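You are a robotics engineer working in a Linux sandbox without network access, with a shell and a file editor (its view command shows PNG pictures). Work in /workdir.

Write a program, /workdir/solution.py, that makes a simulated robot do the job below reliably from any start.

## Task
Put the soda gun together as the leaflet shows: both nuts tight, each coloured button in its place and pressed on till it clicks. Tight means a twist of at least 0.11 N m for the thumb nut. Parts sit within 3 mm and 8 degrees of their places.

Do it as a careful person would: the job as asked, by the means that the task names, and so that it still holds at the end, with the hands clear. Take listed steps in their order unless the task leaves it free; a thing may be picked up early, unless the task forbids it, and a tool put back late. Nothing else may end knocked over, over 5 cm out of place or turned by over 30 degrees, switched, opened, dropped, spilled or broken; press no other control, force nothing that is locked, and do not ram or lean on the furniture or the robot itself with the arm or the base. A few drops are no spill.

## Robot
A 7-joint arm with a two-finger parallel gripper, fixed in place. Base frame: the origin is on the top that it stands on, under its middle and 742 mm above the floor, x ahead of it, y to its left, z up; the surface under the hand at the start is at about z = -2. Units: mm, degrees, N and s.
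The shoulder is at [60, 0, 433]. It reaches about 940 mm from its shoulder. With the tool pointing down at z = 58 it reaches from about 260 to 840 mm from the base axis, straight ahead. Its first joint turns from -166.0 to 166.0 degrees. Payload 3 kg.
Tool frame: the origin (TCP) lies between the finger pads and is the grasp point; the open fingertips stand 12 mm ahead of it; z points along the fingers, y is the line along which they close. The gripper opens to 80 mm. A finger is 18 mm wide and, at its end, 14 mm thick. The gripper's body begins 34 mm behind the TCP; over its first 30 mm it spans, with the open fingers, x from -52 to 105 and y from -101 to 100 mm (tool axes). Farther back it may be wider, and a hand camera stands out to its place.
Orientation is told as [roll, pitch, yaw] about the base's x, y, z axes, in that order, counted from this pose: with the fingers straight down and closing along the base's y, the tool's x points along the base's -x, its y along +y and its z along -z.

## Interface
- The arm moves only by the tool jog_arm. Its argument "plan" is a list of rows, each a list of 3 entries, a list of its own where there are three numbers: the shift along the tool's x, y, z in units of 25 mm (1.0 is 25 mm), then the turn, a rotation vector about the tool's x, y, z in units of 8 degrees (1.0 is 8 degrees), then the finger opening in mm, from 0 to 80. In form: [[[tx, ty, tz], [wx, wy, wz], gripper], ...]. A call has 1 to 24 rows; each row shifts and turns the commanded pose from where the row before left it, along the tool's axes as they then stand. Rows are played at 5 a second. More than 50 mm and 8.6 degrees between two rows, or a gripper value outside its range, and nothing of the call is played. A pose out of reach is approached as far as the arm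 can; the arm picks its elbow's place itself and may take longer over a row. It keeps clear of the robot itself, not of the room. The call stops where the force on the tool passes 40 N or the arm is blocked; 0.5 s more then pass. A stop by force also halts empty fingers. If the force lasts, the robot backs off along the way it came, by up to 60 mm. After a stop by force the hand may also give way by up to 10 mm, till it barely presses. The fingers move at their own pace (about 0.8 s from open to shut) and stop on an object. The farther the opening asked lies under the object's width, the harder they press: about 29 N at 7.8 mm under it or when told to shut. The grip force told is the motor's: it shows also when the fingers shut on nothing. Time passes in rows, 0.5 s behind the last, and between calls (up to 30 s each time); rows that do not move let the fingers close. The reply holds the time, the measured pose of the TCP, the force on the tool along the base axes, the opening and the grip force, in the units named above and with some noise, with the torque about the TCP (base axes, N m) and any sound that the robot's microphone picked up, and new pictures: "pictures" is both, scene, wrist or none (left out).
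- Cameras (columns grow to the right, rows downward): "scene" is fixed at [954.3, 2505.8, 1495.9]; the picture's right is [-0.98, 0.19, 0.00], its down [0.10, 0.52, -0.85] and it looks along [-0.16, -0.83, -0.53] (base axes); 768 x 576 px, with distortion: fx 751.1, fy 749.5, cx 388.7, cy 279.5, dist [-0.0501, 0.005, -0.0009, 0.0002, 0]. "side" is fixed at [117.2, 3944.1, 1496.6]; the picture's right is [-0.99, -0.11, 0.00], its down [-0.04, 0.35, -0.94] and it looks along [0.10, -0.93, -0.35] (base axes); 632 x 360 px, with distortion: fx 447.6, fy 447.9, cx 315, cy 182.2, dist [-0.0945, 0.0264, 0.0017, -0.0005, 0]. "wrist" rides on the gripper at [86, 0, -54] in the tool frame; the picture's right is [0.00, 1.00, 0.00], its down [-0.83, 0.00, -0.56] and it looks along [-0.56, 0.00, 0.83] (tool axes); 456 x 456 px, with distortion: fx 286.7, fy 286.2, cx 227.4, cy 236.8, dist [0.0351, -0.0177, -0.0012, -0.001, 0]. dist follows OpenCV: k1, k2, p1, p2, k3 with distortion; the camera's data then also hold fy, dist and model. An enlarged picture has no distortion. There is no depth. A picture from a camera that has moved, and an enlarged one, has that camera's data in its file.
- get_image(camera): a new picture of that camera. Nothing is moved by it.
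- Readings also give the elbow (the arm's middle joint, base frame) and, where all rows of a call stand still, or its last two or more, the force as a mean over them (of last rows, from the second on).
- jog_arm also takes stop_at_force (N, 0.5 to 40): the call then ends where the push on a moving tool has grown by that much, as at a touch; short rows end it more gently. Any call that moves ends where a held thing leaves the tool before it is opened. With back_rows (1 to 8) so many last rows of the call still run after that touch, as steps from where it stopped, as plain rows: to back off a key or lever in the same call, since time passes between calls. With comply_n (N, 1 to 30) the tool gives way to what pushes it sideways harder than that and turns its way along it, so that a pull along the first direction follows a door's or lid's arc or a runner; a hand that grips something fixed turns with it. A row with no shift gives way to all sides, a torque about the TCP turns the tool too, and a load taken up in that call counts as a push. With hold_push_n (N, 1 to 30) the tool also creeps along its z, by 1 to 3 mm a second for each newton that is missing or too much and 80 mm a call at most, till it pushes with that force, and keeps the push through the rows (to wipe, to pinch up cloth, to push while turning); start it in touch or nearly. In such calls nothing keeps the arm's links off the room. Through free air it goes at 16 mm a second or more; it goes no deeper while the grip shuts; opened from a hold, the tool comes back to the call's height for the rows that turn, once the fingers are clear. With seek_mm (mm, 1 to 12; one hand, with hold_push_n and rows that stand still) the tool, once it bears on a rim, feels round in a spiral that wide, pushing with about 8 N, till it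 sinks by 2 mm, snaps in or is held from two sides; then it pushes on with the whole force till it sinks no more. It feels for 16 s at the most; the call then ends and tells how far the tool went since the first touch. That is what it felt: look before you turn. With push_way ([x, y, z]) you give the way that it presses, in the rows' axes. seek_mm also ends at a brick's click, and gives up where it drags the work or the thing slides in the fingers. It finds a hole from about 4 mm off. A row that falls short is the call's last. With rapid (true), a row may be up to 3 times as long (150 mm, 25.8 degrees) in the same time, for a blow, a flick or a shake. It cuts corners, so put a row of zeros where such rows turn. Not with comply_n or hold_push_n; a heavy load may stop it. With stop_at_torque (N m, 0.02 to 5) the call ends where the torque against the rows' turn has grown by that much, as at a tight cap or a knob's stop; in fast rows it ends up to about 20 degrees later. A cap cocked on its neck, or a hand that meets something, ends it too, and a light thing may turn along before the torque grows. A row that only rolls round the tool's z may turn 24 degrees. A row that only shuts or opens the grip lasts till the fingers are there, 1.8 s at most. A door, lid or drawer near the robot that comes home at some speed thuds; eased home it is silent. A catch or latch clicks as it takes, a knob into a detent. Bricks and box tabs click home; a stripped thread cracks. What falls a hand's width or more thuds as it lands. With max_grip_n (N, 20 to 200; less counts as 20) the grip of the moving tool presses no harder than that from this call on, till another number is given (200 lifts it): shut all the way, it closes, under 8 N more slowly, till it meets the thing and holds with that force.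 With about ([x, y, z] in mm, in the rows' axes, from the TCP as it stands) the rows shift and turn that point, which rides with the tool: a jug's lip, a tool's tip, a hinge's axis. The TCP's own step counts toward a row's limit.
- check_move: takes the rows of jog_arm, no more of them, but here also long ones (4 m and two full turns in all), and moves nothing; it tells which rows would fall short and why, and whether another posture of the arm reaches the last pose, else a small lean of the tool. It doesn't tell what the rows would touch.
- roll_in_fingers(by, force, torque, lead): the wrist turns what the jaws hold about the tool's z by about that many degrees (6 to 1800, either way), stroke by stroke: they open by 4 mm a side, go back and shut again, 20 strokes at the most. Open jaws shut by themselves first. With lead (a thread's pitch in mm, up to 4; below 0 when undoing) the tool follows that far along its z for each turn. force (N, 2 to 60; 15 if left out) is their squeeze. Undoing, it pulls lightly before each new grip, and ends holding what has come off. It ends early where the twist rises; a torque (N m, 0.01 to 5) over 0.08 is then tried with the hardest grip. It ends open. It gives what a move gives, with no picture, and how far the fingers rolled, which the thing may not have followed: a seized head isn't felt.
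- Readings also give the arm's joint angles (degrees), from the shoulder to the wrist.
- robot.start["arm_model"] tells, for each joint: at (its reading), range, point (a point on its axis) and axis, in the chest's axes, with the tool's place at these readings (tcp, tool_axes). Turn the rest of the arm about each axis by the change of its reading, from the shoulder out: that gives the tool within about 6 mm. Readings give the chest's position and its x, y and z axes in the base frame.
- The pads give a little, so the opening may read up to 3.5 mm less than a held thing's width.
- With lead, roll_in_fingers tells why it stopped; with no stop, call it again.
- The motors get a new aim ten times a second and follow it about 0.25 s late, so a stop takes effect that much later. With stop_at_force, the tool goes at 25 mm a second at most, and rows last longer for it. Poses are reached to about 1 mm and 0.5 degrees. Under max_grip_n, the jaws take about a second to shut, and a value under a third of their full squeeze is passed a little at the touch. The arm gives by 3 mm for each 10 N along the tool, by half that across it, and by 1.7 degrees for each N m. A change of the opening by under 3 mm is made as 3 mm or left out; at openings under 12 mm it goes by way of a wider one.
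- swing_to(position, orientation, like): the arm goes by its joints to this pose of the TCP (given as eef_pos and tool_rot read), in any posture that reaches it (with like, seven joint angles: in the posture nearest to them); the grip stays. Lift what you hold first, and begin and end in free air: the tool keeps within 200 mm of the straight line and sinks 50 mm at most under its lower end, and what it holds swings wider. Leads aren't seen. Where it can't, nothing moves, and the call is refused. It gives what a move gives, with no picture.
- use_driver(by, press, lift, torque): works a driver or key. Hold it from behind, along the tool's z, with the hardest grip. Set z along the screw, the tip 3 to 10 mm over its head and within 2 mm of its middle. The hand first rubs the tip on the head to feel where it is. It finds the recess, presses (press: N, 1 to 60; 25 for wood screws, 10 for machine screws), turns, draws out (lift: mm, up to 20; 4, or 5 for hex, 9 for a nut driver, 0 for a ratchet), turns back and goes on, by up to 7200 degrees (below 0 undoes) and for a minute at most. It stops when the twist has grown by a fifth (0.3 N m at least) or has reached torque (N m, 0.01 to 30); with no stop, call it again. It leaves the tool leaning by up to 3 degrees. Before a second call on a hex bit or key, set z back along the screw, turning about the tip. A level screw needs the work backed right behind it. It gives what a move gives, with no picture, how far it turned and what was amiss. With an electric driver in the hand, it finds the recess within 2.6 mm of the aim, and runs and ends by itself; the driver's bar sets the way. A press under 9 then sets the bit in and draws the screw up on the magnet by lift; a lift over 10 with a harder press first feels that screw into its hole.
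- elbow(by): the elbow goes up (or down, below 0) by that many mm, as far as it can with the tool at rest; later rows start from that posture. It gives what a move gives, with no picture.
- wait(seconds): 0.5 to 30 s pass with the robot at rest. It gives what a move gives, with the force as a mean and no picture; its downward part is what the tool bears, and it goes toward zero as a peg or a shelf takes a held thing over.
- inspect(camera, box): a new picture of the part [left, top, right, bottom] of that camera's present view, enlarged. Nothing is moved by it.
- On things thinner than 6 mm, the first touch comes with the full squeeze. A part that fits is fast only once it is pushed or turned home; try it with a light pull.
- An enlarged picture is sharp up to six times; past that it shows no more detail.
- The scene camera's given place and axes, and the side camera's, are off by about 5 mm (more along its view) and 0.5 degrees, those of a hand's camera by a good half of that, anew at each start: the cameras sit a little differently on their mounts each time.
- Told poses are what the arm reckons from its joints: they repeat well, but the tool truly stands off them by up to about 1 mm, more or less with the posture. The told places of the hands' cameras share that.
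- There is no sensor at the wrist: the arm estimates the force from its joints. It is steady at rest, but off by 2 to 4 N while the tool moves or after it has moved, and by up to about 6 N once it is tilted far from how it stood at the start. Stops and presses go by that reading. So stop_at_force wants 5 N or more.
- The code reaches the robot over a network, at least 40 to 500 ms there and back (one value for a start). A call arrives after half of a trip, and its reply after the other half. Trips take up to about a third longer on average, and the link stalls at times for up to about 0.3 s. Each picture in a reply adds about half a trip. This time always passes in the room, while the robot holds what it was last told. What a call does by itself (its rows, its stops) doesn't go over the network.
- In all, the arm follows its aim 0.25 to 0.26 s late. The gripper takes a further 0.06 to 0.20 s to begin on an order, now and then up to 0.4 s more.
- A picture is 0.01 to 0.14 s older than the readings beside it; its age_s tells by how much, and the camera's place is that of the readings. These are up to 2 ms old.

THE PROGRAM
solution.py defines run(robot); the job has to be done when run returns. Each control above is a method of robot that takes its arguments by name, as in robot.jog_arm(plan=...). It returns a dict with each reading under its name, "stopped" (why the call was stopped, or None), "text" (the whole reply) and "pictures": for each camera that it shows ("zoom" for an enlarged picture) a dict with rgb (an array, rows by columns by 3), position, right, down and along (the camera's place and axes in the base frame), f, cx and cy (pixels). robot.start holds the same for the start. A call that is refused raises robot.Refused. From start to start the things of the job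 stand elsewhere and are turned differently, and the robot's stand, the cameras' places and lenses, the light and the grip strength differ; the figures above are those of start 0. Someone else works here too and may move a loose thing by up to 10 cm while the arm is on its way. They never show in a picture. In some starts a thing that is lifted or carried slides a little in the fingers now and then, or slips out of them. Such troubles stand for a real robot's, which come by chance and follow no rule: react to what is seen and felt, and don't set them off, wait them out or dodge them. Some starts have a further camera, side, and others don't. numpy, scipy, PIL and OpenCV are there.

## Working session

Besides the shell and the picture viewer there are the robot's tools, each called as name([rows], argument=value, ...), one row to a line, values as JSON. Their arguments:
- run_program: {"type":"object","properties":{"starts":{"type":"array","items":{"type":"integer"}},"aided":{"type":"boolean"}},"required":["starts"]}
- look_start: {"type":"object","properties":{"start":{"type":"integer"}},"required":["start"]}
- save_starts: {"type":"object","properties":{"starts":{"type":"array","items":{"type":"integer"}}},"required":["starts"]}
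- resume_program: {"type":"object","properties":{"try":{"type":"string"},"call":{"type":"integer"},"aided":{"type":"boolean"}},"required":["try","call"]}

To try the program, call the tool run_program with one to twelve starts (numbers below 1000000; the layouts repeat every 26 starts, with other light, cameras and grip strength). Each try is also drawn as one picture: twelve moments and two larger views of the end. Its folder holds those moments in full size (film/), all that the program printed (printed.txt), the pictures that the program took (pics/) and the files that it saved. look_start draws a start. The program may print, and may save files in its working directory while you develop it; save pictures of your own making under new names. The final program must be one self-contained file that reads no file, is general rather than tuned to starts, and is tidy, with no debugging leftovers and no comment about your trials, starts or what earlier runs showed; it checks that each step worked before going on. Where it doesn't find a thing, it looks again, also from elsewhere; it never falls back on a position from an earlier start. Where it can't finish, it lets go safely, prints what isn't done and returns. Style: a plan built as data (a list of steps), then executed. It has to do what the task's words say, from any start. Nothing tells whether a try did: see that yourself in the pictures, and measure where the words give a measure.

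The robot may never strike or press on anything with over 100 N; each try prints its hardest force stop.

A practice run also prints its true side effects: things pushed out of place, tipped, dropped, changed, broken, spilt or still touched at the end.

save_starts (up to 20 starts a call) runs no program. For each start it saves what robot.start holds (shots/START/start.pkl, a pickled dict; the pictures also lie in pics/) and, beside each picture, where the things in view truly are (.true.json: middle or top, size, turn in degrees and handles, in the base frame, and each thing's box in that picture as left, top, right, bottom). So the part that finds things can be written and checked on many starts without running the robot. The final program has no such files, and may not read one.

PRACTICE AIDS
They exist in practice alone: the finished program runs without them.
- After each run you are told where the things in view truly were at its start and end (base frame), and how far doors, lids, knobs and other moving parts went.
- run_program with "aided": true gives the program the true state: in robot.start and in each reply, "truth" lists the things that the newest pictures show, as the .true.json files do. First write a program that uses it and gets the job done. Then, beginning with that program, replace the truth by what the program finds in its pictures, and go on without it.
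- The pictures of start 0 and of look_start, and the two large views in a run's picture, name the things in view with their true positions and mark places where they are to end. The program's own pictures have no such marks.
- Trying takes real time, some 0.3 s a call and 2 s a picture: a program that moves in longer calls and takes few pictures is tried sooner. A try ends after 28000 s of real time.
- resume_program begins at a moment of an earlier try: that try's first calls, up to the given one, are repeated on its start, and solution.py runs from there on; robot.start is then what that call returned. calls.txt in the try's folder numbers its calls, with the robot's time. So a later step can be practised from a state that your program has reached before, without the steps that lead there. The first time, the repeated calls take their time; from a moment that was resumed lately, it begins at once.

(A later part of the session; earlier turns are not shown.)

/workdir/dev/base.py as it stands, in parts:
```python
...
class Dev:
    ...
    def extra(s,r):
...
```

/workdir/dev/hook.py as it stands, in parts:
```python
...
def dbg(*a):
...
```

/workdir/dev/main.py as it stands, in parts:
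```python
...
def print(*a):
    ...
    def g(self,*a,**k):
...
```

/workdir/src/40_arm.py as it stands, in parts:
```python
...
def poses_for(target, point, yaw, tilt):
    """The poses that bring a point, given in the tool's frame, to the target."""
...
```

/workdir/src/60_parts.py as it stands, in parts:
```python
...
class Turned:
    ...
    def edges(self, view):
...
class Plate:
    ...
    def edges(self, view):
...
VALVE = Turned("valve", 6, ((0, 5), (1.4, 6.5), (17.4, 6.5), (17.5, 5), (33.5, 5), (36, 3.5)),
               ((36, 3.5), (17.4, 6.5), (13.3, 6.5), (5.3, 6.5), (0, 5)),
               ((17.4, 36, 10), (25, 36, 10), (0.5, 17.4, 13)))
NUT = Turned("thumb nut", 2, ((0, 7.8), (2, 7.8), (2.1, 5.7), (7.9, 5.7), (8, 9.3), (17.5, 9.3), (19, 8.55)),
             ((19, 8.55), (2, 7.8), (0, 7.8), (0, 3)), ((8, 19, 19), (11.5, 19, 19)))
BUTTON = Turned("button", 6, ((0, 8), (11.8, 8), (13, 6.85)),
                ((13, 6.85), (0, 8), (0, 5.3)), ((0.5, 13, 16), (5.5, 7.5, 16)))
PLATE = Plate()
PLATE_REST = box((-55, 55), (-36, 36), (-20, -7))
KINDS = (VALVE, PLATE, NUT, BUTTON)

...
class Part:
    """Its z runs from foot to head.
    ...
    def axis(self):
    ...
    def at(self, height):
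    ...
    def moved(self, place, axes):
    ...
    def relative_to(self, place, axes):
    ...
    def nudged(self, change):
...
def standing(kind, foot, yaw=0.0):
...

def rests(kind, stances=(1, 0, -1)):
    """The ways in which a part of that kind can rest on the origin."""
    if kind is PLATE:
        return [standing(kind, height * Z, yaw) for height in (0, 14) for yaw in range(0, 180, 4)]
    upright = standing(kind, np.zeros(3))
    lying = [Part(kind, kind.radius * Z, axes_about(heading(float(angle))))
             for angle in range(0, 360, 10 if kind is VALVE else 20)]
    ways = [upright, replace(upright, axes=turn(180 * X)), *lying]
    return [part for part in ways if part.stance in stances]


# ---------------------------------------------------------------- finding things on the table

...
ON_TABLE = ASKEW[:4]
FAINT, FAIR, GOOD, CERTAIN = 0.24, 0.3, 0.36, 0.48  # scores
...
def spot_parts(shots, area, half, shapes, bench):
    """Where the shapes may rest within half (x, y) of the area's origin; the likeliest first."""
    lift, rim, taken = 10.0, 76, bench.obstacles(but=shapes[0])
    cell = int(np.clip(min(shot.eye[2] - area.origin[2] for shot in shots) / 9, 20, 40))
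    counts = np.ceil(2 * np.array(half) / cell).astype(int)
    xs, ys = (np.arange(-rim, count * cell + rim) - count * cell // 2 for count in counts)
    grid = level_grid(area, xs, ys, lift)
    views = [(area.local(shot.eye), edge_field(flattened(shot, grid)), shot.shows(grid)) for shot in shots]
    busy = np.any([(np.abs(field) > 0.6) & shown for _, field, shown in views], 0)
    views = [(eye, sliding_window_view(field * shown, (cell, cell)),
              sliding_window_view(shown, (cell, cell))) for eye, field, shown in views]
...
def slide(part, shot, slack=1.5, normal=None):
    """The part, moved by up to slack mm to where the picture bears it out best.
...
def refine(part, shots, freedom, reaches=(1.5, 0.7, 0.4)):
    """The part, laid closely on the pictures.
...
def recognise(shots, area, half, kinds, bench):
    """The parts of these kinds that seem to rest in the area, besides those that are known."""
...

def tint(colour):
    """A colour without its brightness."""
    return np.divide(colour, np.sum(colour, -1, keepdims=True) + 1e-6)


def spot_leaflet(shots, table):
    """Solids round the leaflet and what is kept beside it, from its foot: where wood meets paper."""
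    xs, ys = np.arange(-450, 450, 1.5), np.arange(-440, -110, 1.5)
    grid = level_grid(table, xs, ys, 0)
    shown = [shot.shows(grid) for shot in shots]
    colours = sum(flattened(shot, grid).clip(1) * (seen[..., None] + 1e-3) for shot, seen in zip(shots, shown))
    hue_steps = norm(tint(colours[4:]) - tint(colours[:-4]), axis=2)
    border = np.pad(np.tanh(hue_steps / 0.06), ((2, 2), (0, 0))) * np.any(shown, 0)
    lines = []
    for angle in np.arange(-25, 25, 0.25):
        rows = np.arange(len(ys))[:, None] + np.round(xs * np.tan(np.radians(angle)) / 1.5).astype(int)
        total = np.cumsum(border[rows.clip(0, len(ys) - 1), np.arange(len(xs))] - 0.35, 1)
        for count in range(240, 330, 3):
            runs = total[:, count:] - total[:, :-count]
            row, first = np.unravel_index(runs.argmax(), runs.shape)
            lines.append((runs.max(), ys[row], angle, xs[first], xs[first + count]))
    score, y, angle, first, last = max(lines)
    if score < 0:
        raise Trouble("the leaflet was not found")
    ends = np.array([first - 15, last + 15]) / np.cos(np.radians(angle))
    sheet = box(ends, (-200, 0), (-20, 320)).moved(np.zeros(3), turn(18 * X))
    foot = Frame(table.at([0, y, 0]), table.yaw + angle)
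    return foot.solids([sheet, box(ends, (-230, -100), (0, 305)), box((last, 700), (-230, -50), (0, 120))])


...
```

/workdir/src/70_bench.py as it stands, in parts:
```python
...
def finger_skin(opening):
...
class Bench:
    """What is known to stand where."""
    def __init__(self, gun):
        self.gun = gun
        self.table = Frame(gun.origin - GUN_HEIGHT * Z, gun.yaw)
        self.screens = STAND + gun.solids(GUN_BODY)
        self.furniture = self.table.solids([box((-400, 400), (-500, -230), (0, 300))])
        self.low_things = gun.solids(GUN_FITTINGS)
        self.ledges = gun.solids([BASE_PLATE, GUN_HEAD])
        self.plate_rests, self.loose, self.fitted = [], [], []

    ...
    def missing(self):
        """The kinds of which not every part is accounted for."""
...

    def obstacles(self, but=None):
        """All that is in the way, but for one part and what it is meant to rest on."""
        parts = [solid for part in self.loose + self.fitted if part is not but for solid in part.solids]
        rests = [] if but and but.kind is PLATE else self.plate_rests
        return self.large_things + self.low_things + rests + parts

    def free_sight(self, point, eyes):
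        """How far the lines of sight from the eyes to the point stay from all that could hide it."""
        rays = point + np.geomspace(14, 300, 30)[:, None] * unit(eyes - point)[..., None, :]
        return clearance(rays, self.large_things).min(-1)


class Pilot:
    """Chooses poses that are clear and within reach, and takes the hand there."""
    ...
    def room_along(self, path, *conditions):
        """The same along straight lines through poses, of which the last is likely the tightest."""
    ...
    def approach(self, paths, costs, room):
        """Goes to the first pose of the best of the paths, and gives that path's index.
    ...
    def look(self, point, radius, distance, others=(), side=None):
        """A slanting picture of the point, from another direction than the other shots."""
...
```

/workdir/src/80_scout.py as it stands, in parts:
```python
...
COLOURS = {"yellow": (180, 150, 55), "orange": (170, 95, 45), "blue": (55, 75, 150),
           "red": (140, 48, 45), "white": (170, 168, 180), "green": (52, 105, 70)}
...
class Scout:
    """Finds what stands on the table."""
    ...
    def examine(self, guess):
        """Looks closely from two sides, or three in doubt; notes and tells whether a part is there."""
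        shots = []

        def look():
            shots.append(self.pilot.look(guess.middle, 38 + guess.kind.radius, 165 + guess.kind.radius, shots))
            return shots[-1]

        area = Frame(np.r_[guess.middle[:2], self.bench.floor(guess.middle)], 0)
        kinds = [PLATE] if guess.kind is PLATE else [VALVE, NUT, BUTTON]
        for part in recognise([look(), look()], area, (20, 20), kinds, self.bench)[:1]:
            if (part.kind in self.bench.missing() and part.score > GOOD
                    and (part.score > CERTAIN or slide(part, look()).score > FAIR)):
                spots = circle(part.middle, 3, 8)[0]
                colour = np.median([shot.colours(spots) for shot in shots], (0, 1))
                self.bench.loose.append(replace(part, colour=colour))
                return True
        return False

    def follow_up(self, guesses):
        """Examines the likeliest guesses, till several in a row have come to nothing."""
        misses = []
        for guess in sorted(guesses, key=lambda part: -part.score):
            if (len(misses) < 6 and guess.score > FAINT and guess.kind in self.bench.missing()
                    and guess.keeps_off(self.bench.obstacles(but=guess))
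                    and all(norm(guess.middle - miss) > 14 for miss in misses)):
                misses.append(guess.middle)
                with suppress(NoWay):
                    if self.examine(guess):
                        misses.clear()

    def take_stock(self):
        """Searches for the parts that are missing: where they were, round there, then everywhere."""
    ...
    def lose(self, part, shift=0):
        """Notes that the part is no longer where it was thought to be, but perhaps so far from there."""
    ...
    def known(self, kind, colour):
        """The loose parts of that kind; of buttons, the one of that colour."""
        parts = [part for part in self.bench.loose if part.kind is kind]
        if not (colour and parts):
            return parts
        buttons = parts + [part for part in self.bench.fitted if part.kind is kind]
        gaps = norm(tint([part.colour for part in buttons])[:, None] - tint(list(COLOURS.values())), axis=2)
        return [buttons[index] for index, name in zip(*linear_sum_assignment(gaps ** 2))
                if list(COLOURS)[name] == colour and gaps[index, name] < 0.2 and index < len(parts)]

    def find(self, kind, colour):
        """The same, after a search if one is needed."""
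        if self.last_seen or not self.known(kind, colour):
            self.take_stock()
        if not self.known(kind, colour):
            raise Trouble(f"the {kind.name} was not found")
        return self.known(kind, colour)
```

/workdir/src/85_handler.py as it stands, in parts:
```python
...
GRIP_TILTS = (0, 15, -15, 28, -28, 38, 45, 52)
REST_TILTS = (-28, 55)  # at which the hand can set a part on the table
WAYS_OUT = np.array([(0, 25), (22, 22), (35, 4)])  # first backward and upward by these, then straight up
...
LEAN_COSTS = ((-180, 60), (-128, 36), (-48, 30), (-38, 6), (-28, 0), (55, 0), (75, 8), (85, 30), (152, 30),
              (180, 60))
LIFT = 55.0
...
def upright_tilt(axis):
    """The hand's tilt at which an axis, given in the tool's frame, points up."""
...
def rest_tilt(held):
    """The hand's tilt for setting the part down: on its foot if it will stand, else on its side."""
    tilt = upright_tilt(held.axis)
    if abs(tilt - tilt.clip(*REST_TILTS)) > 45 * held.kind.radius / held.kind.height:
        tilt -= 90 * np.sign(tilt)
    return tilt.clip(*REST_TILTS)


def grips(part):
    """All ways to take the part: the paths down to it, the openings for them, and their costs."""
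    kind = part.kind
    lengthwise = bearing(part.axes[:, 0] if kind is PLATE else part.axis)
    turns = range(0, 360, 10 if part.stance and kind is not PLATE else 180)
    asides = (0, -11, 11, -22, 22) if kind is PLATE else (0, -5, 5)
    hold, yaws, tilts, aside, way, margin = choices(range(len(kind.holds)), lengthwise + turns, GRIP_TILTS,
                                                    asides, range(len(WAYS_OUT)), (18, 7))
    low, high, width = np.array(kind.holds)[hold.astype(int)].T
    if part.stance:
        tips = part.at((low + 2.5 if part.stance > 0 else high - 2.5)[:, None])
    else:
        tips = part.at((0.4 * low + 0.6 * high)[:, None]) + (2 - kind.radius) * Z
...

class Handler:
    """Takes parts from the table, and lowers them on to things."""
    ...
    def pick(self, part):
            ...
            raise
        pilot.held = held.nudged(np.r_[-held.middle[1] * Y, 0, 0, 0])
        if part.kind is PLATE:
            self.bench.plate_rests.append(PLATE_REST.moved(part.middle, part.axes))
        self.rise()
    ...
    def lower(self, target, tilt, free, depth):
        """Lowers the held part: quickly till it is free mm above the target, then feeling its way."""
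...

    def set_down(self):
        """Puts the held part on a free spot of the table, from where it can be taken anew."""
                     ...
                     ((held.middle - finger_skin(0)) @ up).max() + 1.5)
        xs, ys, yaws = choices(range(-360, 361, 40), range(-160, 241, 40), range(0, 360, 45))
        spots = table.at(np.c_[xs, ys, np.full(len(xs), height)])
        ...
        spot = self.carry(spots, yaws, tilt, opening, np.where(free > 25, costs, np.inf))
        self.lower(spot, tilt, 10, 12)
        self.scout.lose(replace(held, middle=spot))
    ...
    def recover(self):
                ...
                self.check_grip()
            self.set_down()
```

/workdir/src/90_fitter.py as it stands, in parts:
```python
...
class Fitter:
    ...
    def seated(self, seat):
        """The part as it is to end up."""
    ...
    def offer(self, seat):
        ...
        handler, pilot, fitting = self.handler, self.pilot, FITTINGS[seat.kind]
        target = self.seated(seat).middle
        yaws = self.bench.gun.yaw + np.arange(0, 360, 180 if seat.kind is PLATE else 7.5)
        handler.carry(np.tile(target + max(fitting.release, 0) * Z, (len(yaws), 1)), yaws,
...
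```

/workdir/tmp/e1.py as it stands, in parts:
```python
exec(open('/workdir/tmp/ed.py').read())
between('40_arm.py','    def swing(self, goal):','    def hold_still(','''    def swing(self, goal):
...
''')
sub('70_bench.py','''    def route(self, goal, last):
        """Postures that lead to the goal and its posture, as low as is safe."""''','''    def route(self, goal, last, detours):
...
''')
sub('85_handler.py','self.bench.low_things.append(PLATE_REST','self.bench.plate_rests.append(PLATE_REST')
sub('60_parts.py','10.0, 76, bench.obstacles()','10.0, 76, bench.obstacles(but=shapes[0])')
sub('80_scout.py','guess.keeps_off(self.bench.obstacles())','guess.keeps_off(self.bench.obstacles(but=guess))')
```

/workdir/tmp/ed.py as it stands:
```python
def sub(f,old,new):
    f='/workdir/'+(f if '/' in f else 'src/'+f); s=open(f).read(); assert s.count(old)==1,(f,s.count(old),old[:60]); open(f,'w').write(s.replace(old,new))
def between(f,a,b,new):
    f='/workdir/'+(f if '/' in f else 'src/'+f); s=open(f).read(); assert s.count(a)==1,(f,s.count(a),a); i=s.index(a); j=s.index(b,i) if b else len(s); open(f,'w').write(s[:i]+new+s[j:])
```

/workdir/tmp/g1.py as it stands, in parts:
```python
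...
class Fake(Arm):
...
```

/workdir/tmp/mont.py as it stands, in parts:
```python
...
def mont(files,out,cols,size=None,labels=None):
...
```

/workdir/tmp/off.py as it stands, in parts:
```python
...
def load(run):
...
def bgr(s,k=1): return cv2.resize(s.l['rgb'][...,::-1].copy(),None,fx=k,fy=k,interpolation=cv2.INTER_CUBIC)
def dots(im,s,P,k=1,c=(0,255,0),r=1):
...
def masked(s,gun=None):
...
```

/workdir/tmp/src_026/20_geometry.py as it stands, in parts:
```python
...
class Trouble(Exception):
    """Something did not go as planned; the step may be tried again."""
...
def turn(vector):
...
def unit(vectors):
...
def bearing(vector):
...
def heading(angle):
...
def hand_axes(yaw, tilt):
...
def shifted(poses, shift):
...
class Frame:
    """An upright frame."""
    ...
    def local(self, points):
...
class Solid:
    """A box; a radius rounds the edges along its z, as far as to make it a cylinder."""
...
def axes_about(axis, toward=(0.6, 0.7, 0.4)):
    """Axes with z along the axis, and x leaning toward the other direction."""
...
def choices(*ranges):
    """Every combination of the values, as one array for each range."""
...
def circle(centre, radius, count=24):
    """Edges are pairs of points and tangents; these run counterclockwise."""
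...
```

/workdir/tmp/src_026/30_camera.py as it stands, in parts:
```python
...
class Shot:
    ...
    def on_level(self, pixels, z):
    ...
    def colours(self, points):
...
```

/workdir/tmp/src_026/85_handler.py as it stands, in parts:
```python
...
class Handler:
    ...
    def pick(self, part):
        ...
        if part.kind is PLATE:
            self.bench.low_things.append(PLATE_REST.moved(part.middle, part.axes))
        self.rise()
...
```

View /workdir/tmp/a.png

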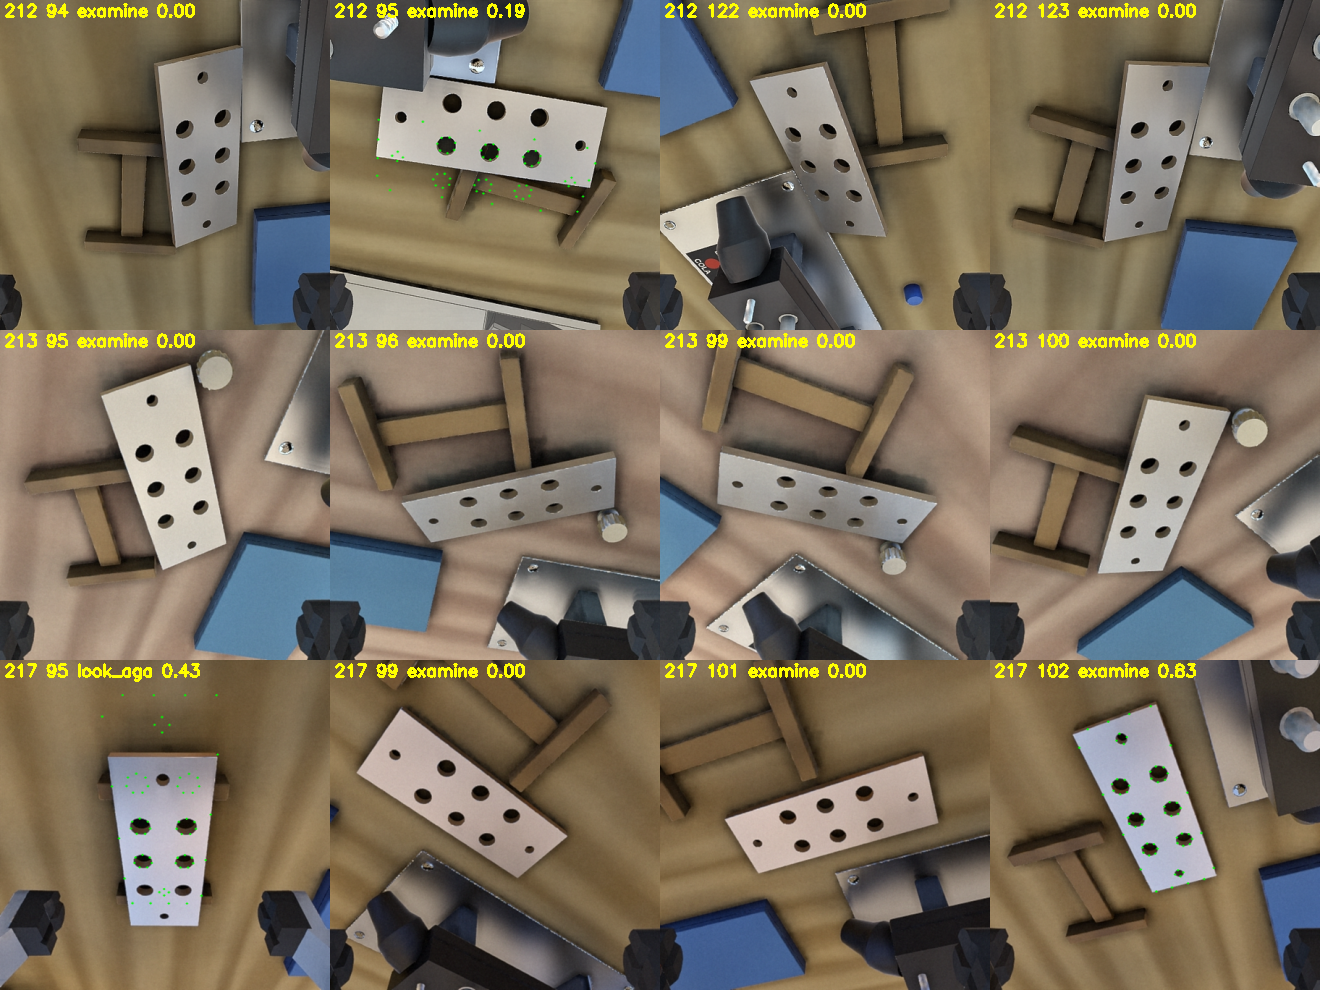

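```bash
cd /workdir && cat > tmp/col.py <<'E'
exec(open('/workdir/tmp/off.py').read())
import re
def hue(c):
    c=tint(c)-1/3
    return c/norm(c,axis=-1,keepdims=True).clip(0.2)
R=np.array(list(COLOURS.values())); names=list(COLOURS); A={n:[] for n in names}; marg=[]
for f in sorted(glob.glob('runs/0*/dbg.txt')):
    C=[(m.group(1),[float(x) for x in m.group(2).split()]) for l in open(f) for m in [re.match(r'< examine button([+-]\d) .* s[\d.]+ \[(.*)\]',l)] if m]
    if len(C)<6: continue
    c=np.array([x[1] for x in C]); g=norm(hue(c)[:,None]-hue(R),axis=2)
    i,j=linear_sum_assignment(g[:6]**2)
    for a,b in zip(i,j): A[names[b]].append((g[a,b],hue(c[a]),c[a],g[a].argmin()==b))
    for k in range(6,len(C)): print(f[5:18],C[k],names[g[k].argmin()],np.sort(g[k])[:2].round(2))
for n in names:
    d=np.array([a[0] for a in A[n]]); print(n,len(d),'max %.2f mean %.2f'%(d.max(),d.mean()),'nearest ok',sum(a[3] for a in A[n]),'mean rgb',np.mean([a[2] for a in A[n]],0).round(),'worst',A[n][d.argmax()][2])
E
python3 tmp/col.py
```

```text
026_start10/d ('+1', [156.0, 83.0, 43.0]) orange [0.05 0.33]
026_start10/d ('+1', [60.0, 109.0, 68.0]) green [0.16 0.83]
026_start15/d ('+0', [123.0, 62.0, 50.0]) red [0.13 0.25]
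026_start23/d ('+1', [131.0, 106.0, 26.0]) yellow [0.   0.41]
026_start7/db ('+1', [85.0, 97.0, 167.0]) blue [0.12 0.81]
027_start136/ ('+1', [58.0, 127.0, 66.0]) green [0.27 1.05]
027_start144/ ('+1', [164.0, 136.0, 63.0]) yellow [0.04 0.36]
027_start144/ ('+1', [152.0, 126.0, 59.0]) yellow [0.04 0.36]
027_start144/ ('+1', [160.0, 134.0, 61.0]) yellow [0.02 0.38]
027_start154/ ('+1', [36.0, 68.0, 171.0]) blue [0.03 0.92]
027_start154/ ('+1', [44.0, 115.0, 88.0]) green [0.33 1.01]
027_start155/ ('+1', [75.0, 131.0, 87.0]) green [0.17 0.76]
028_start144/ ('+1', [195.0, 86.0, 85.0]) red [0.02 0.4 ]
028_start147/ ('+1', [169.0, 149.0, 73.0]) yellow [0.09 0.43]
028_start147/ ('+1', [75.0, 116.0, 84.0]) green [0.3 0.6]
028_start158/ ('+0', [182.0, 165.0, 55.0]) yellow [0.11 0.51]
028_start158/ ('+0', [209.0, 187.0, 62.0]) yellow [0.09 0.49]
028_start158/ ('+1', [230.0, 206.0, 68.0]) yellow [0.09 0.5 ]
028_start158/ ('-1', [43.0, 63.0, 34.0]) green [0.51 0.82]
028_start158/ ('-1', [46.0, 63.0, 35.0]) green [0.57 0.77]
028_start158/ ('-1', [41.0, 62.0, 35.0]) green [0.44 0.8 ]
028_start158/ ('-1', [29.0, 53.0, 29.0]) green [0.29 0.94]
028_start161/ ('+1', [85.0, 139.0, 92.0]) green [0.25 0.71]
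028_start164/ ('+1', [68.0, 137.0, 90.0]) green [0.02 0.88]
028_start174/ ('+1', [61.0, 128.0, 84.0]) green [0.04 0.91]
029_start158/ ('+1', [79.0, 108.0, 200.0]) blue [0.03 0.92]
029_start158/ ('+1', [82.0, 153.0, 91.0]) green [0.19 0.89]
029_start206/ ('+1', [53.0, 109.0, 73.0]) green [0.02 0.89]
031_start200/ ('+1', [168.0, 151.0, 67.0]) yellow [0.07 0.47]
031_start200/ ('+1', [99.0, 38.0, 25.0]) red [0.14 0.24]
031_start200/ ('-1', [137.0, 58.0, 25.0]) orange [0.12 0.26]
031_start209/ ('+1', [135.0, 100.0, 20.0]) yellow [0.07 0.34]
031_start209/ ('+1', [133.0, 95.0, 18.0]) yellow [0.1  0.31]
031_start209/ ('+1', [67.0, 7.0, 5.0]) red [0.   0.38]
031_start220/ ('+1', [188.0, 156.0, 56.0]) yellow [0.  0.4]
031_start220/ ('+0', [128.0, 38.0, 59.0]) red [0.25 0.62]
031_start220/ ('+0', [130.0, 38.0, 61.0]) red [0.27 0.64]
031_start220/ ('+0', [133.0, 42.0, 66.0]) red [0.28 0.65]
031_start220/ ('+0', [148.0, 43.0, 61.0]) red [0.19 0.56]
031_start222/ ('-1', [75.0, 25.0, 7.0]) orange [0.15 0.23]
031_start227/ ('+1', [174.0, 136.0, 49.0]) yellow [0.07 0.34]
031_start230/ ('+1', [63.0, 127.0, 83.0]) green [0.03 0.88]
yellow 53 max 0.19 mean 0.09 nearest ok 53 mean rgb [172. 146.  53.] worst [152. 147.  49.]
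orange 53 max 0.24 mean 0.09 nearest ok 51 mean rgb [184. 100.  48.] worst [194.  92.  70.]
blue 53 max 0.24 mean 0.09 nearest ok 53 mean rgb [ 51.  78. 153.] worst [ 77.  84. 137.]
red 53 max 0.27 mean 0.10 nearest ok 52 mean rgb [148.  49.  47.] worst [166.  52.  81.]
white 53 max 0.27 mean 0.11 nearest ok 53 mean rgb [174. 174. 181.] worst [169. 161. 144.]
green 53 max 0.45 mean 0.18 nearest ok 53 mean rgb [ 52. 112.  68.] worst [107. 151.  96.]
```

```bash
cd /workdir && for x in "200 99\. *38" "200 137\. *58" "209 67\. *7\." "222 75\. *25"; do set -- $x; r=$1; shift; grep -B12 -E "^< examine button.*\[ *$*" runs/031_start$r/dbg.txt | grep -E "pic|refine 2 button|^<" | cut -c1-70; echo; done;  grep -B12 -E "^< examine button-1" runs/028_start158/dbg.txt | grep -E "pic|^<" | cut -c1-70
```

```text
   #777 pic 146 examine
   #780 pic 147 examine
  refine 2 button+1 [-400.9 -138.8  -61.9] s0.64 d [-0.52 -1.35  1.6 ]
< examine button+1 [-400.9 -138.8  -61.9] s0.64 [99. 38. 25.]

< height_on inf s0.11
   #821 pic 154 examine
   #824 pic 155 examine
  refine 2 button-1 [ 80.5 198.7 -63.8] s0.63 d [ 0.29  0.5  -0.27]
  refine 2 button-1 [ 80.4 198.7 -63.8] s0.63 d [ 0.29 -0.53 -0.25]
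  refine 2 button+1 [ 79.6 199.8 -64.2] s0.50 d [ 0.91  0.57 -0.73]
  refine 2 button+1 [ 79.7 200.  -64.4] s0.49 d [ 0.78 -0.21 -0.92]
< examine button-1 [ 80.4 198.7 -63.8] s0.63 [137.  58.  25.]

   #765 pic 142 examine
   #768 pic 143 examine
  refine 2 button-1 [ 53.4 -58.7 -63.5] s0.55 d [0.2  0.1  0.01]
  refine 2 button+1 [ 52.8 -57.8 -63.7] s0.58 d [ 0.09  0.27 -0.24]
  refine 2 button+1 [ 53.4 -58.7 -62. ] s0.57 d [-0.83 -1.85  1.47]
  refine 2 button+1 [ 52.8 -57.7 -63.7] s0.58 d [ 0.07 -1.69 -0.23]
< examine button+1 [ 52.8 -57.8 -63.7] s0.58 [67.  7.  5.]

   #708 pic 128 examine
   #711 pic 129 examine
  refine 2 button-1 [-294.6  133.1  -63.5] s0.59 d [-0.02  0.44 -0.03]
< examine button-1 [-294.6  133.1  -63.5] s0.59 [75. 25.  7.]

   #911 pic 164 examine
   #914 pic 165 examine
< examine button-1 [-365.8  -97.6  -63.9] s0.60 [43. 63. 34.]
   #1023 pic 194 examine
   #1026 pic 195 examine
< examine button-1 [-372.5  -97.3  -62.8] s0.60 [46. 63. 35.]
   #1136 pic 224 examine
   #1139 pic 225 examine
< examine button-1 [-371.9  -96.2  -63.6] s0.60 [41. 62. 35.]
   #1250 pic 254 examine
   #1255 pic 255 examine
< examine button-1 [-418.6 -147.   -64.2] s0.63 [29. 53. 29.]
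```

```bash
cd /workdir && python3 tmp/v2.py 4 330 031_start200@146,147,154,155 031_start209@142,143 031_start222@128,129
```

```text
(no output)
```

View /workdir/tmp/a.png

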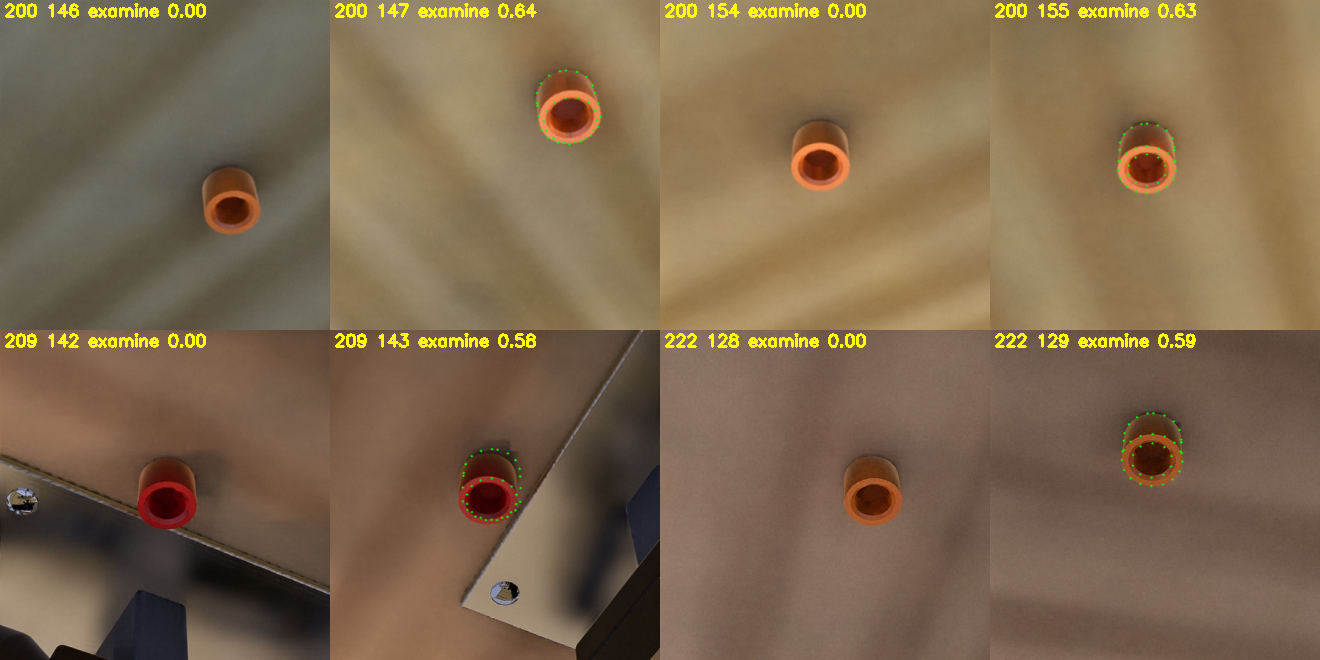

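```bash
cd /workdir && cat > tmp/e2.py <<'E'
exec(open('/workdir/tmp/ed.py').read())
# bench
sub('70_bench.py','self.plate_rests, self.loose, self.fitted = [], [], []','self.loose, self.fitted = [], []')
between('70_bench.py','    def obstacles(self, but=None):','    def free_sight(','''    def obstacles(self, but=None):
        parts = [solid for part in self.loose + self.fitted if part is not but for solid in part.solids]
        return self.large_things + self.low_things + parts

    def taken(self, kind):
        """Where no loose part of that kind can be; the plate may lie across small things."""
        return self.large_things if kind is PLATE else self.obstacles()

''')
sub('85_handler.py','self.bench.plate_rests.append(','self.bench.low_things.append(')
sub('60_parts.py','bench.obstacles(but=shapes[0])','bench.taken(shapes[0].kind)')
sub('80_scout.py','self.bench.obstacles(but=guess)','self.bench.taken(guess.kind)')
# parts
sub('60_parts.py','(0, 8), (0, 5.3))','(0, 8), (0, 5.8))')
between('60_parts.py','def rests(kind','# ---------------------------------------------------------------- finding things','''def rests(kind):
    """The ways in which a part of that kind can rest on the origin."""
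    if kind is PLATE:
        return [Part(kind, height * Z, turn(yaw * Z) @ turn(lean))
                for height, lean in PLATE_LEANS for yaw in range(0, 360 if lean.any() else 180, 4)]
    upright = standing(kind, np.zeros(3))
    lying = [Part(kind, kind.radius * Z, axes_about(heading(float(angle))))
             for angle in range(0, 360, 10 if kind is VALVE else 20)]
    return [upright, replace(upright, axes=turn(180 * X)), *lying]


''')
sub('60_parts.py','KINDS = (VALVE','''# The height of the plate's middle and its lean: on the table, on its rest, or partly on both.
PLATE_LEANS = ((3, 0 * X), (17, 0 * X), (11, 16 * X), (15, 27 * X), (12, 7 * Y))
KINDS = (VALVE''')
sub('60_parts.py','''def tint(colour):''','''def colour_round(centre, radius, shots):
    return np.median([shot.colours(circle(centre, radius)[0]) for shot in shots], (0, 1))


def right_way_up(button, shots):
    """A button that stands on one end; on its head if it shows a dark socket in a bright ring."""
    socket, ring = (colour_round(button.middle + BUTTON.height / 2 * Z, radius, shots).sum()
                    for radius in (2.5, 6.6))
    return refine(replace(button, axes=turn(180 * X * (socket < 0.8 * ring))), shots, ON_TABLE)


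def tint(colour):''')
sub('60_parts.py','''def spot_leaflet(''','''def hue(colour):
    """The same, as a way from grey: of length 1 for strong colours, and shorter for pale ones."""
    way = tint(colour) - 1 / 3
    return way / norm(way, axis=-1, keepdims=True).clip(0.2)


def spot_leaflet(''')
# scout
between('80_scout.py','        kinds = [PLATE] if guess.kind is PLATE','    def follow_up(','''        kinds, reach = ([PLATE], 45) if guess.kind is PLATE else ([VALVE, NUT, BUTTON], 20)
        for part in recognise([look(), look()], area, (reach, reach), kinds, self.bench)[:1]:
            if (part.kind in self.bench.missing() and part.score > GOOD
                    and (part.score > CERTAIN or slide(part, look()).score > FAIR)):
                part = right_way_up(part, shots) if part.kind is BUTTON and part.stance else part
                self.bench.loose.append(replace(part, colour=colour_round(part.middle, 3, shots)))
                return True
        return False

''')
sub('80_scout.py','''gaps = norm(tint([part.colour for part in buttons])[:, None] - tint(list(COLOURS.values())), axis=2)''','''gaps = norm(hue([part.colour for part in buttons])[:, None] - hue(list(COLOURS.values())), axis=2)''')
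sub('80_scout.py','gaps[index, name] < 0.2 ','gaps[index, name] < 0.65 ')
between('80_scout.py','        if self.last_seen or not self.known(kind, colour):','        return self.known(kind, colour)\n','''        if kind in self.bench.missing():
            self.take_stock()
        if not self.known(kind, colour):
            for doubtful in self.known(kind, None):
                self.lose(doubtful)
            raise Trouble(f"the {kind.name} was not found")
''')
E
python3 tmp/e2.py; cat tmp/off.py; cat > tmp/st2.py <<'E'
exec(open('/workdir/tmp/off.py').read())
import os
def unpack(d): return Part(**dict(d,kind={k.name:k for k in KINDS}[d['kind']]))
up=[]
for run in sorted(os.listdir('runs')):
    if run[:3] not in('028','029','031'): continue
    S,ex,gun=load(run)
    L=pickle.load(open('runs/%s/log.pkl'%run,'rb'))
    for i,l in enumerate(L):
        if l['tag']=='examine' and l.get('parts'):
            p=max((unpack(r) for _,r in l['parts']),key=lambda p:p.score)
            if p.kind is BUTTON and p.stance and p.score>0.45:
                sh=[S[i-1],S[i]]
                a,b=(colour_round(p.middle+6.5*Z,r,sh).sum() for r in (2.5,6.6))
                if a/b<0.93 or p.stance<0:
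                    q=right_way_up(p,sh); print(run,i,p.stance,'%.2f'%(a/b),'%.2f'%p.score,q.stance,'%.2f'%q.score,(q.middle-p.middle).round(1))
                else: up.append(a/b)
print(len(up),np.min(up),np.max(up))
E
python3 tmp/st2.py
```

```text
import sys,glob,pickle,time
sys.path.insert(0,'/workdir/tmp')
from mont import mont
for f in sorted(glob.glob('/workdir/src/*.py')): exec(compile(open(f).read(),f,'exec'))
np.set_printoptions(precision=2, suppress=True, linewidth=200, legacy='1.25')
class Lazy(Shot):
    def __init__(s,l,mount): s.tag=l['tag']; s._l=l; s._m=mount
    def __getattr__(s,k):
        if 'l' in s.__dict__: raise AttributeError(k)
        l=s.l=dict(s._l)
        if l['rgb'].ndim<3: l['rgb']=cv2.imdecode(l['rgb'],1)
        Shot.__init__(s,l,s._m); return getattr(s,k)
def load(run):
    if '/' not in run: run='/workdir/runs/'+run
    L=pickle.load(open(run+'/log.pkl','rb')); ex=pickle.load(open(run+'/extra.pkl','rb'))
    S=[Lazy(l,ex.get('mount',np.zeros(6))) for l in L]
    truth={}
    for l in L:
        for t in l['truth'] or []: truth[(t['name'],)+tuple(t['centre'])]=t
    ex['truth']=list(truth.values())
    return S,ex,Frame(*ex['gun']) if 'gun' in ex else None
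def ortho(s,o,ax,ay,xr,yr,k):
    A,B=np.meshgrid(np.arange(xr[0],xr[1],1/k),np.arange(yr[1],yr[0],-1/k))
    P=o+A[...,None]*ax+B[...,None]*ay
    return (sample(s.rgb,s.pixels(P))*s.shows(P,0)[...,None])[...,::-1].astype(np.uint8).copy()
def bgr(s,k=1): return cv2.resize(s.l['rgb'][...,::-1].copy(),None,fx=k,fy=k,interpolation=cv2.INTER_CUBIC)
def dots(im,s,P,k=1,c=(0,255,0),r=1):
    for u in s.pixels(np.asarray(P).reshape(-1,3)):
        if abs(u).max()<5000: cv2.circle(im,tuple(np.round(((u+.5)*k-.5)*8).astype(int).tolist()),int(r*8),c,-1,cv2.LINE_AA,3)
    return im
RUNS={int(r.split('start')[1]):r for r in glob.glob('/workdir/runs/009_*')+glob.glob('/workdir/runs/010_*')+['/workdir/runs/008_start11'] if not r.endswith('start1')}
def grid(im,xr,yr,k,step=20):
    for x in range(int(np.ceil(xr[0]/step))*step,xr[1],step):
        u=int((x-xr[0])*k); im[::4,u]=(0,255,255); cv2.putText(im,str(x),(u+1,10),0,0.33,(0,255,0),1)
    for y in range(int(np.ceil((yr[0]+1)/step))*step,yr[1],step):
        v=int((yr[1]-y)*k); im[v,::4]=(0,255,255); cv2.putText(im,str(y),(1,v-1),0,0.33,(0,255,0),1)
    return im
def tool(s):
    return s.l['p'],Rotation.from_euler('xyz',s.l['rot'],degrees=True).as_matrix()@FINGERS_DOWN
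def masked(s,gun=None):
    s.hide([f.moved(*tool(s)) for f in fingers(s.l['width'])])
    if gun: s.hide(gun.solids(GUN_BODY)+STAND)
    return s
def small(ex): return [t for t in ex['truth'] if t['name'] in('valve','thumb nut') or t['name'].endswith(' button')]
028_start158 165 -1 0.36 0.60 -1 0.57 [-0.   0.   0.2]
028_start158 195 -1 0.36 0.60 -1 0.58 [-0.7  1.4 -0.9]
028_start158 225 -1 0.34 0.60 -1 0.57 [0.  0.  0.2]
028_start158 255 -1 0.28 0.63 -1 0.61 [0.  0.1 0.6]
031_start200 147 1 0.41 0.64 -1 0.68 [-0.  -0.  -1.3]
031_start200 155 -1 0.31 0.63 -1 0.65 [-0.   0.   0.3]
031_start209 143 1 0.31 0.58 -1 0.62 [ 1.1 -0.1  0.5]
031_start222 129 -1 0.31 0.59 -1 0.62 [0.  0.  0.2]
232 0.96258724 1.1483647
```

```bash
cd /workdir && sed -i 's/socket < 0.8 \* ring/socket < 0.7 * ring/' src/60_parts.py && cat > tmp/pl.py <<'E'
exec(open('/workdir/tmp/off.py').read())
ims=[];lab=[];out={}
for run,i,g in (('031_start212',94,(105.9,-99.1)),('031_start212',122,(103.4,-70.3)),('031_start213',95,None),('031_start213',99,(124.6,-101.2)),('031_start217',96,None),('031_start217',101,(86,-94))):
    S,ex,gun=load(run); b=Bench(gun); sh=[masked(S[i],gun),masked(S[i+1],gun)]
    c=sh[0].on_level(np.array([[sh[0].size/2]*2]),b.table.origin[2]+10)[0]; c[2]=b.table.origin[2]
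    t=time.time(); R=recognise(sh,Frame(c,0),(45,45),[PLATE],b)
    print(run,i,gun.local(c),'%.1fs'%(time.time()-t),[(gun.local(p.middle).round(1),np.degrees(np.arcsin(p.axes[2,:2])).round(),round(p.score,2)) for p in R[:3]])
    out[run,i]=R[0].middle,R[0].axes
    for s in sh: ims.append(dots(bgr(s),s,R[0].edges(s.eye)[0])); lab.append('%s %.2f'%(run,R[0].score))
mont(ims,'tmp/a.png',4,(330,330),lab); pickle.dump(out,open('tmp/pl.pkl','wb'))
E
python3 tmp/pl.py
```

```text
031_start212 94 [105.82 -97.38 -70.  ] 4.2s [(array([102. , -72.4, -57.3]), array([ 0., 23.]), 0.74), (array([ 75.1, -71.3, -57.2]), array([ 0., 23.]), 0.4), (array([129. , -73.4, -57.4]), array([ 0., 23.]), 0.37)]
031_start212 122 [ 99.17 -70.17 -70.  ] 3.1s [(array([102.1, -72. , -57.2]), array([ 0., 23.]), 0.71)]
031_start213 95 [ 136.63 -102.43  -70.  ] 2.7s [(array([ 123.8, -100.2,  -59.8]), array([-0., 17.]), 0.76), (array([147.8, -87.8, -59.9]), array([ 0., 17.]), 0.42), (array([  99.9, -112.7,  -59.8]), array([ 0., 17.]), 0.41)]
031_start213 99 [ 125.3  -103.88  -70.  ] 3.7s [(array([ 123.9, -100.2,  -59.8]), array([ 0., 17.]), 0.77), (array([147.9, -87.8, -59.7]), array([-0., 17.]), 0.39), (array([  99.9, -112.7,  -59.8]), array([ 0., 17.]), 0.38)]
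031_start217 96 [  86.36 -122.14  -70.  ] 4.1s [(array([ 113.1, -102.3,  -67.2]), array([0., 0.]), 0.78), (array([ 113.1, -102.4,  -67.2]), array([ 0., -0.]), 0.78), (array([ 140.1, -101.9,  -67.3]), array([ 0., -0.]), 0.42)]
031_start217 101 [ 90.67 -94.57 -70.  ] 4.6s [(array([ 86.3, -93.7, -67.2]), array([0., 0.]), 0.83), (array([ 59.4, -94.1, -67.2]), array([-0.,  0.]), 0.43), (array([113.3, -93.3, -67.1]), array([-0.,  0.]), 0.42)]
```

```bash
cd /workdir && cat > tmp/e3.py <<'E'
exec(open('/workdir/tmp/ed.py').read())
H='85_handler.py'
sub(H,'REST_TILTS = (-28, 55)','REST_TILTS = (-28, 52)')
sub(H,'> 45 * held.kind.radius','> 65 * held.kind.radius')
between(H,'def grips(part):','class Handler:','''def grip_yaws(part):
    """The yaws at which the fingers can close on the part, and by how much each is askew to it."""
    if part.stance and part.kind is not PLATE:
        return choices(range(0, 360, 10), [0])
    turns, skews = choices((0, 180), (0, -20, 20, -40, 40) if part.kind is VALVE else [0])
    return bearing(part.axes[:, 0] if part.stance else part.axis) + turns + skews, np.abs(skews)


def grips(part):
    """All ways to take the part: the paths down to it, the openings for them, and their costs."""
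    kind, headings = part.kind, np.transpose(grip_yaws(part))
    asides = range(-55, 56, 11) if kind is PLATE else (0, -5, 5)
    hold, facing, way, tilts, aside, margin = choices(
        range(len(kind.holds)), range(len(headings)), range(len(WAYS_OUT)), GRIP_TILTS, asides, (18, 7)
    ).astype(int)
    (low, high, width), (yaws, skews) = np.array(kind.holds)[hold].T, headings[facing].T
    forward = heading(yaws)
    if part.stance:
        tips = part.at((low + 2.5 if part.stance > 0 else high - 2.5)[:, None])
        tips[:, 2] -= aside * (forward @ part.axis) + width / 2 * np.abs(heading(yaws + 90) @ part.axis)
    else:
        tips = part.at((0.4 * low + 0.6 * high)[:, None]) + (2 - kind.radius) * Z
    axes = hand_axes(yaws, tilts)
    pads = tips + np.outer(9 * np.abs(axes[:, 2]).sum(1), Z) + aside[:, None] * forward
    backward, upward = WAYS_OUT[way].T
    back = (backward * np.sign(tilts + 1))[:, None] * forward
    poses = poses_for(pads, 3 * Z, yaws, tilts)
    paths = np.stack([shifted(poses, back + LIFT * Z), shifted(poses, back + np.outer(upward, Z)), poses], 1)
    costs = (3 * hold + np.abs(tilts) / 8 + np.abs(aside) / 2 + 1.5 * way + 1.5 * (margin < 10) + 3 * skews
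             + 3 * (kind is BUTTON) * (tilts != 0)
             + np.interp(upright_tilt(part.axis @ axes), *zip(*LEAN_COSTS)))
    return paths, width + margin + skews / 2, costs


def squeezed(held):
    """A part in the tool's frame, once the pads have centred it and, if it is round, squared it."""
    skew = 0 if held.kind is PLATE else np.degrees(np.arcsin(held.axis[1]))
    return held.nudged(np.r_[-held.middle[1] * Y, skew * unit(np.cross(Y, held.axis))])


''')
sub(H,'pilot.held = held.nudged(np.r_[-held.middle[1] * Y, 0, 0, 0])','pilot.held = squeezed(held)')
between(H,'    def set_down(self):','        xs, ys, yaws = choices(range(-360','''    def set_down(self, tilt):
        """Puts the held part on a free spot of the table, from where it can be taken anew."""
        held, table, up = self.pilot.held, self.bench.table, hand_axes(0, tilt)[2]
        lowest = ((held.middle - finger_skin(0)) @ up).max() + 1.5
        height = max(abs(up @ held.axis) * held.kind.height / 2 + norm(np.cross(up, held.axis)) * held.kind.radius,
                     lowest)
''')
sub(H,'self.lower(spot, tilt, 10, 12)','self.lower(spot, tilt, 10, 10 + height - lowest)')
sub(H,'''            self.set_down()
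''','''            try:
                self.set_down(rest_tilt(self.pilot.held))
            except NoWay:
                self.set_down(0)
''')
sub('90_fitter.py','''        target = self.seated(seat).middle
''','''        if abs(pilot.held.axis[1]) > 0.05 or norm(pilot.held.middle) > 30:
            raise Trouble(f"the {seat.kind.name} needs a better grip")
        target = self.seated(seat).middle
''')
E
python3 tmp/e3.py; cat > tmp/g2.py <<'E'
import sys; sys.argv=['x']; __name__='m'
exec(open('/workdir/tmp/g1.py').read())
def unpack(d): return Part(**dict(d,kind={k.name:k for k in KINDS}[d['kind']]))
def bench_at(run,step):
    S=pickle.load(open('runs/%s/extra.pkl'%run,'rb'))['snap']; R=[v for v in S.values() if step in v['step']][0]
    b=Bench(Frame(*R['gun'])); b.furniture=[Solid(**s) for s in R['fur']]; b.low_things=[Solid(**s) for s in R['low']]
    b.loose=[unpack(p) for p in R['loose']]; b.fitted=[unpack(p) for p in R['fitted']]; return b
def trypick(b,part):
    arm=Fake(start); pilot=Pilot(arm,b); t=time.time()
    paths,op,costs=grips(part); obs=b.obstacles(but=part)
    def load_(i): return part.relative_to(paths[i,-1,:3],hand_axes(*paths[i,-1,3:]))
    def room(i): return pilot.room_along(paths[i],obs,op[i],load_(i))
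    try: i=pilot.approach(paths,costs,room)
    except NoWay: print('NOWAY %.0fs'%(time.time()-t)); return
    h=pilot.held=squeezed(load_(i)); arm.width=part.kind.holds[0][2]
    print('grip',b.table.local(paths[i,-1,:3]).round(1),paths[i,-1,3:].round(),'cost %.0f op %d room %.1f'%(costs[i],op[i],room(i)),'held',h.middle.round(1),h.axis.round(2),'lean %.0f rest %.0f'%(upright_tilt(h.axis),rest_tilt(h)),'%.0fs'%(time.time()-t))
    hd=Handler(pilot,Scout(pilot)); hd.lower=lambda *a:print('   lower',b.table.local(a[0]).round(),a[1:]); hd.let_go=lambda o:0
    try: hd.set_down(rest_tilt(h))
    except NoWay: print('   set_down NOWAY')
if 1:
    PL=pickle.load(open('tmp/pl.pkl','rb'))
    for (run,i),(m,a) in PL.items():
        b=bench_at(run,'button plate'); old=[p for p in b.loose if p.kind is PLATE][0]; b.loose.remove(old); b.low_things.append(PLATE_REST.moved(old.middle,old.axes))
        print(run,i,end=' '); trypick(b,Part(PLATE,m,a))
    b=bench_at('031_start216','valve 6'); p=[p for p in b.loose if p.kind is VALVE][0]; b.loose.remove(p); trypick(b,p)
    b=bench_at('031_start222','orange'); trypick(b,Part(BUTTON,b.gun.at([-294.6,133.1,-63.5]),turn(180*X)))
    b=bench_at('031_start209','red'); trypick(b,Part(BUTTON,b.gun.at([52.8,-57.8,-63.5]),turn(180*X)))
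    for a in range(0,360,45): trypick(b,Part(BUTTON,b.gun.at([-100,180,-62]),axes_about(heading(float(a)))))
E
python3 tmp/g2.py
```

```text
031_start212 94 NOWAY 2s
031_start212 122 NOWAY 2s
031_start213 95 NOWAY 2s
031_start213 99 NOWAY 2s
031_start217 96 NOWAY 2s
031_start217 101 NOWAY 2s
NOWAY 0s
NOWAY 17s
NOWAY 30s
NOWAY 1s
NOWAY 0s
NOWAY 1s
NOWAY 1s
NOWAY 1s
NOWAY 1s
NOWAY 1s
NOWAY 1s
```

```bash
cd /workdir && sed -i 's/s.n+=1$/s.n+=1; return True/' tmp/g1.py && python3 tmp/g2.py
```

```text
031_start212 94 NOWAY 2s
031_start212 122 NOWAY 2s
031_start213 95 NOWAY 2s
031_start213 99 NOWAY 2s
031_start217 96 NOWAY 1s
031_start217 101 NOWAY 2s
NOWAY 0s
grip [-294.3  134.5   17.3] [260. -28.] cost 36 op 34 room 3.2 held [ 3.8  0.  10.2] [ 0.47 -0.    0.88] lean 152 rest 52 0s
   lower [-200.  200.   13.] (52.0, 10, 10.0)
grip [ 52.8 -59.2  17.3] [140. -28.] cost 36 op 34 room 6.9 held [ 3.8  0.  10.2] [ 0.47 -0.    0.88] lean 152 rest 52 0s
   lower [ 80. 200.  13.] (52.0, 10, 10.0)
grip [-98.1 177.8  16.8] [180. -28.] cost 9 op 34 room 7.0 held [1.6 0.  9.2] [ 0.88  0.   -0.47] lean 62 rest 52 0s
   lower [ 80. 200.  12.] (52.0, 10, 10.0)
grip [-97.1 179.8  16.8] [225. -28.] cost 9 op 34 room 10.0 held [1.6 0.  9.2] [ 0.88 -0.   -0.47] lean 62 rest 52 0s
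   lower [ 80. 200.  12.] (52.0, 10, 9.999999999999998)
grip [-97.8 181.9  16.8] [270. -28.] cost 9 op 34 room 10.0 held [1.6 0.  9.2] [ 0.88  0.   -0.47] lean 62 rest 52 0s
   lower [ 80. 200.  12.] (52.0, 10, 9.999999999999998)
grip [-99.9 182.3  15.9] [315. -15.] cost 13 op 34 room 12.0 held [-0.1  0.   8.2] [ 0.97 -0.   -0.26] lean 75 rest 52 0s
   lower [ 80. 200.  11.] (52.0, 10, 10.000000000000002)
grip [-101.9  182.2   16.8] [360. -28.] cost 9 op 34 room 8.1 held [1.6 0.  9.2] [ 0.88  0.   -0.47] lean 62 rest 52 0s
   lower [ 80. 200.  12.] (52.0, 10, 9.999999999999998)
grip [-102.3  180.1   15.9] [ 45. -15.] cost 13 op 34 room 12.0 held [-0.1  0.   8.2] [ 0.97  0.   -0.26] lean 75 rest 52 0s
   lower [ 80. 200.  11.] (52.0, 10, 10.0)
grip [-102.2  178.1   16.8] [ 90. -28.] cost 9 op 34 room 10.0 held [1.6 0.  9.2] [ 0.88  0.   -0.47] lean 62 rest 52 0s
   lower [ 80. 200.  12.] (52.0, 10, 10.0)
grip [-100.2  177.1   16.8] [135. -28.] cost 9 op 34 room 7.0 held [1.6 0.  9.2] [ 0.88 -0.   -0.47] lean 62 rest 52 0s
   lower [ 80. 200.  12.] (52.0, 10, 10.0)
```

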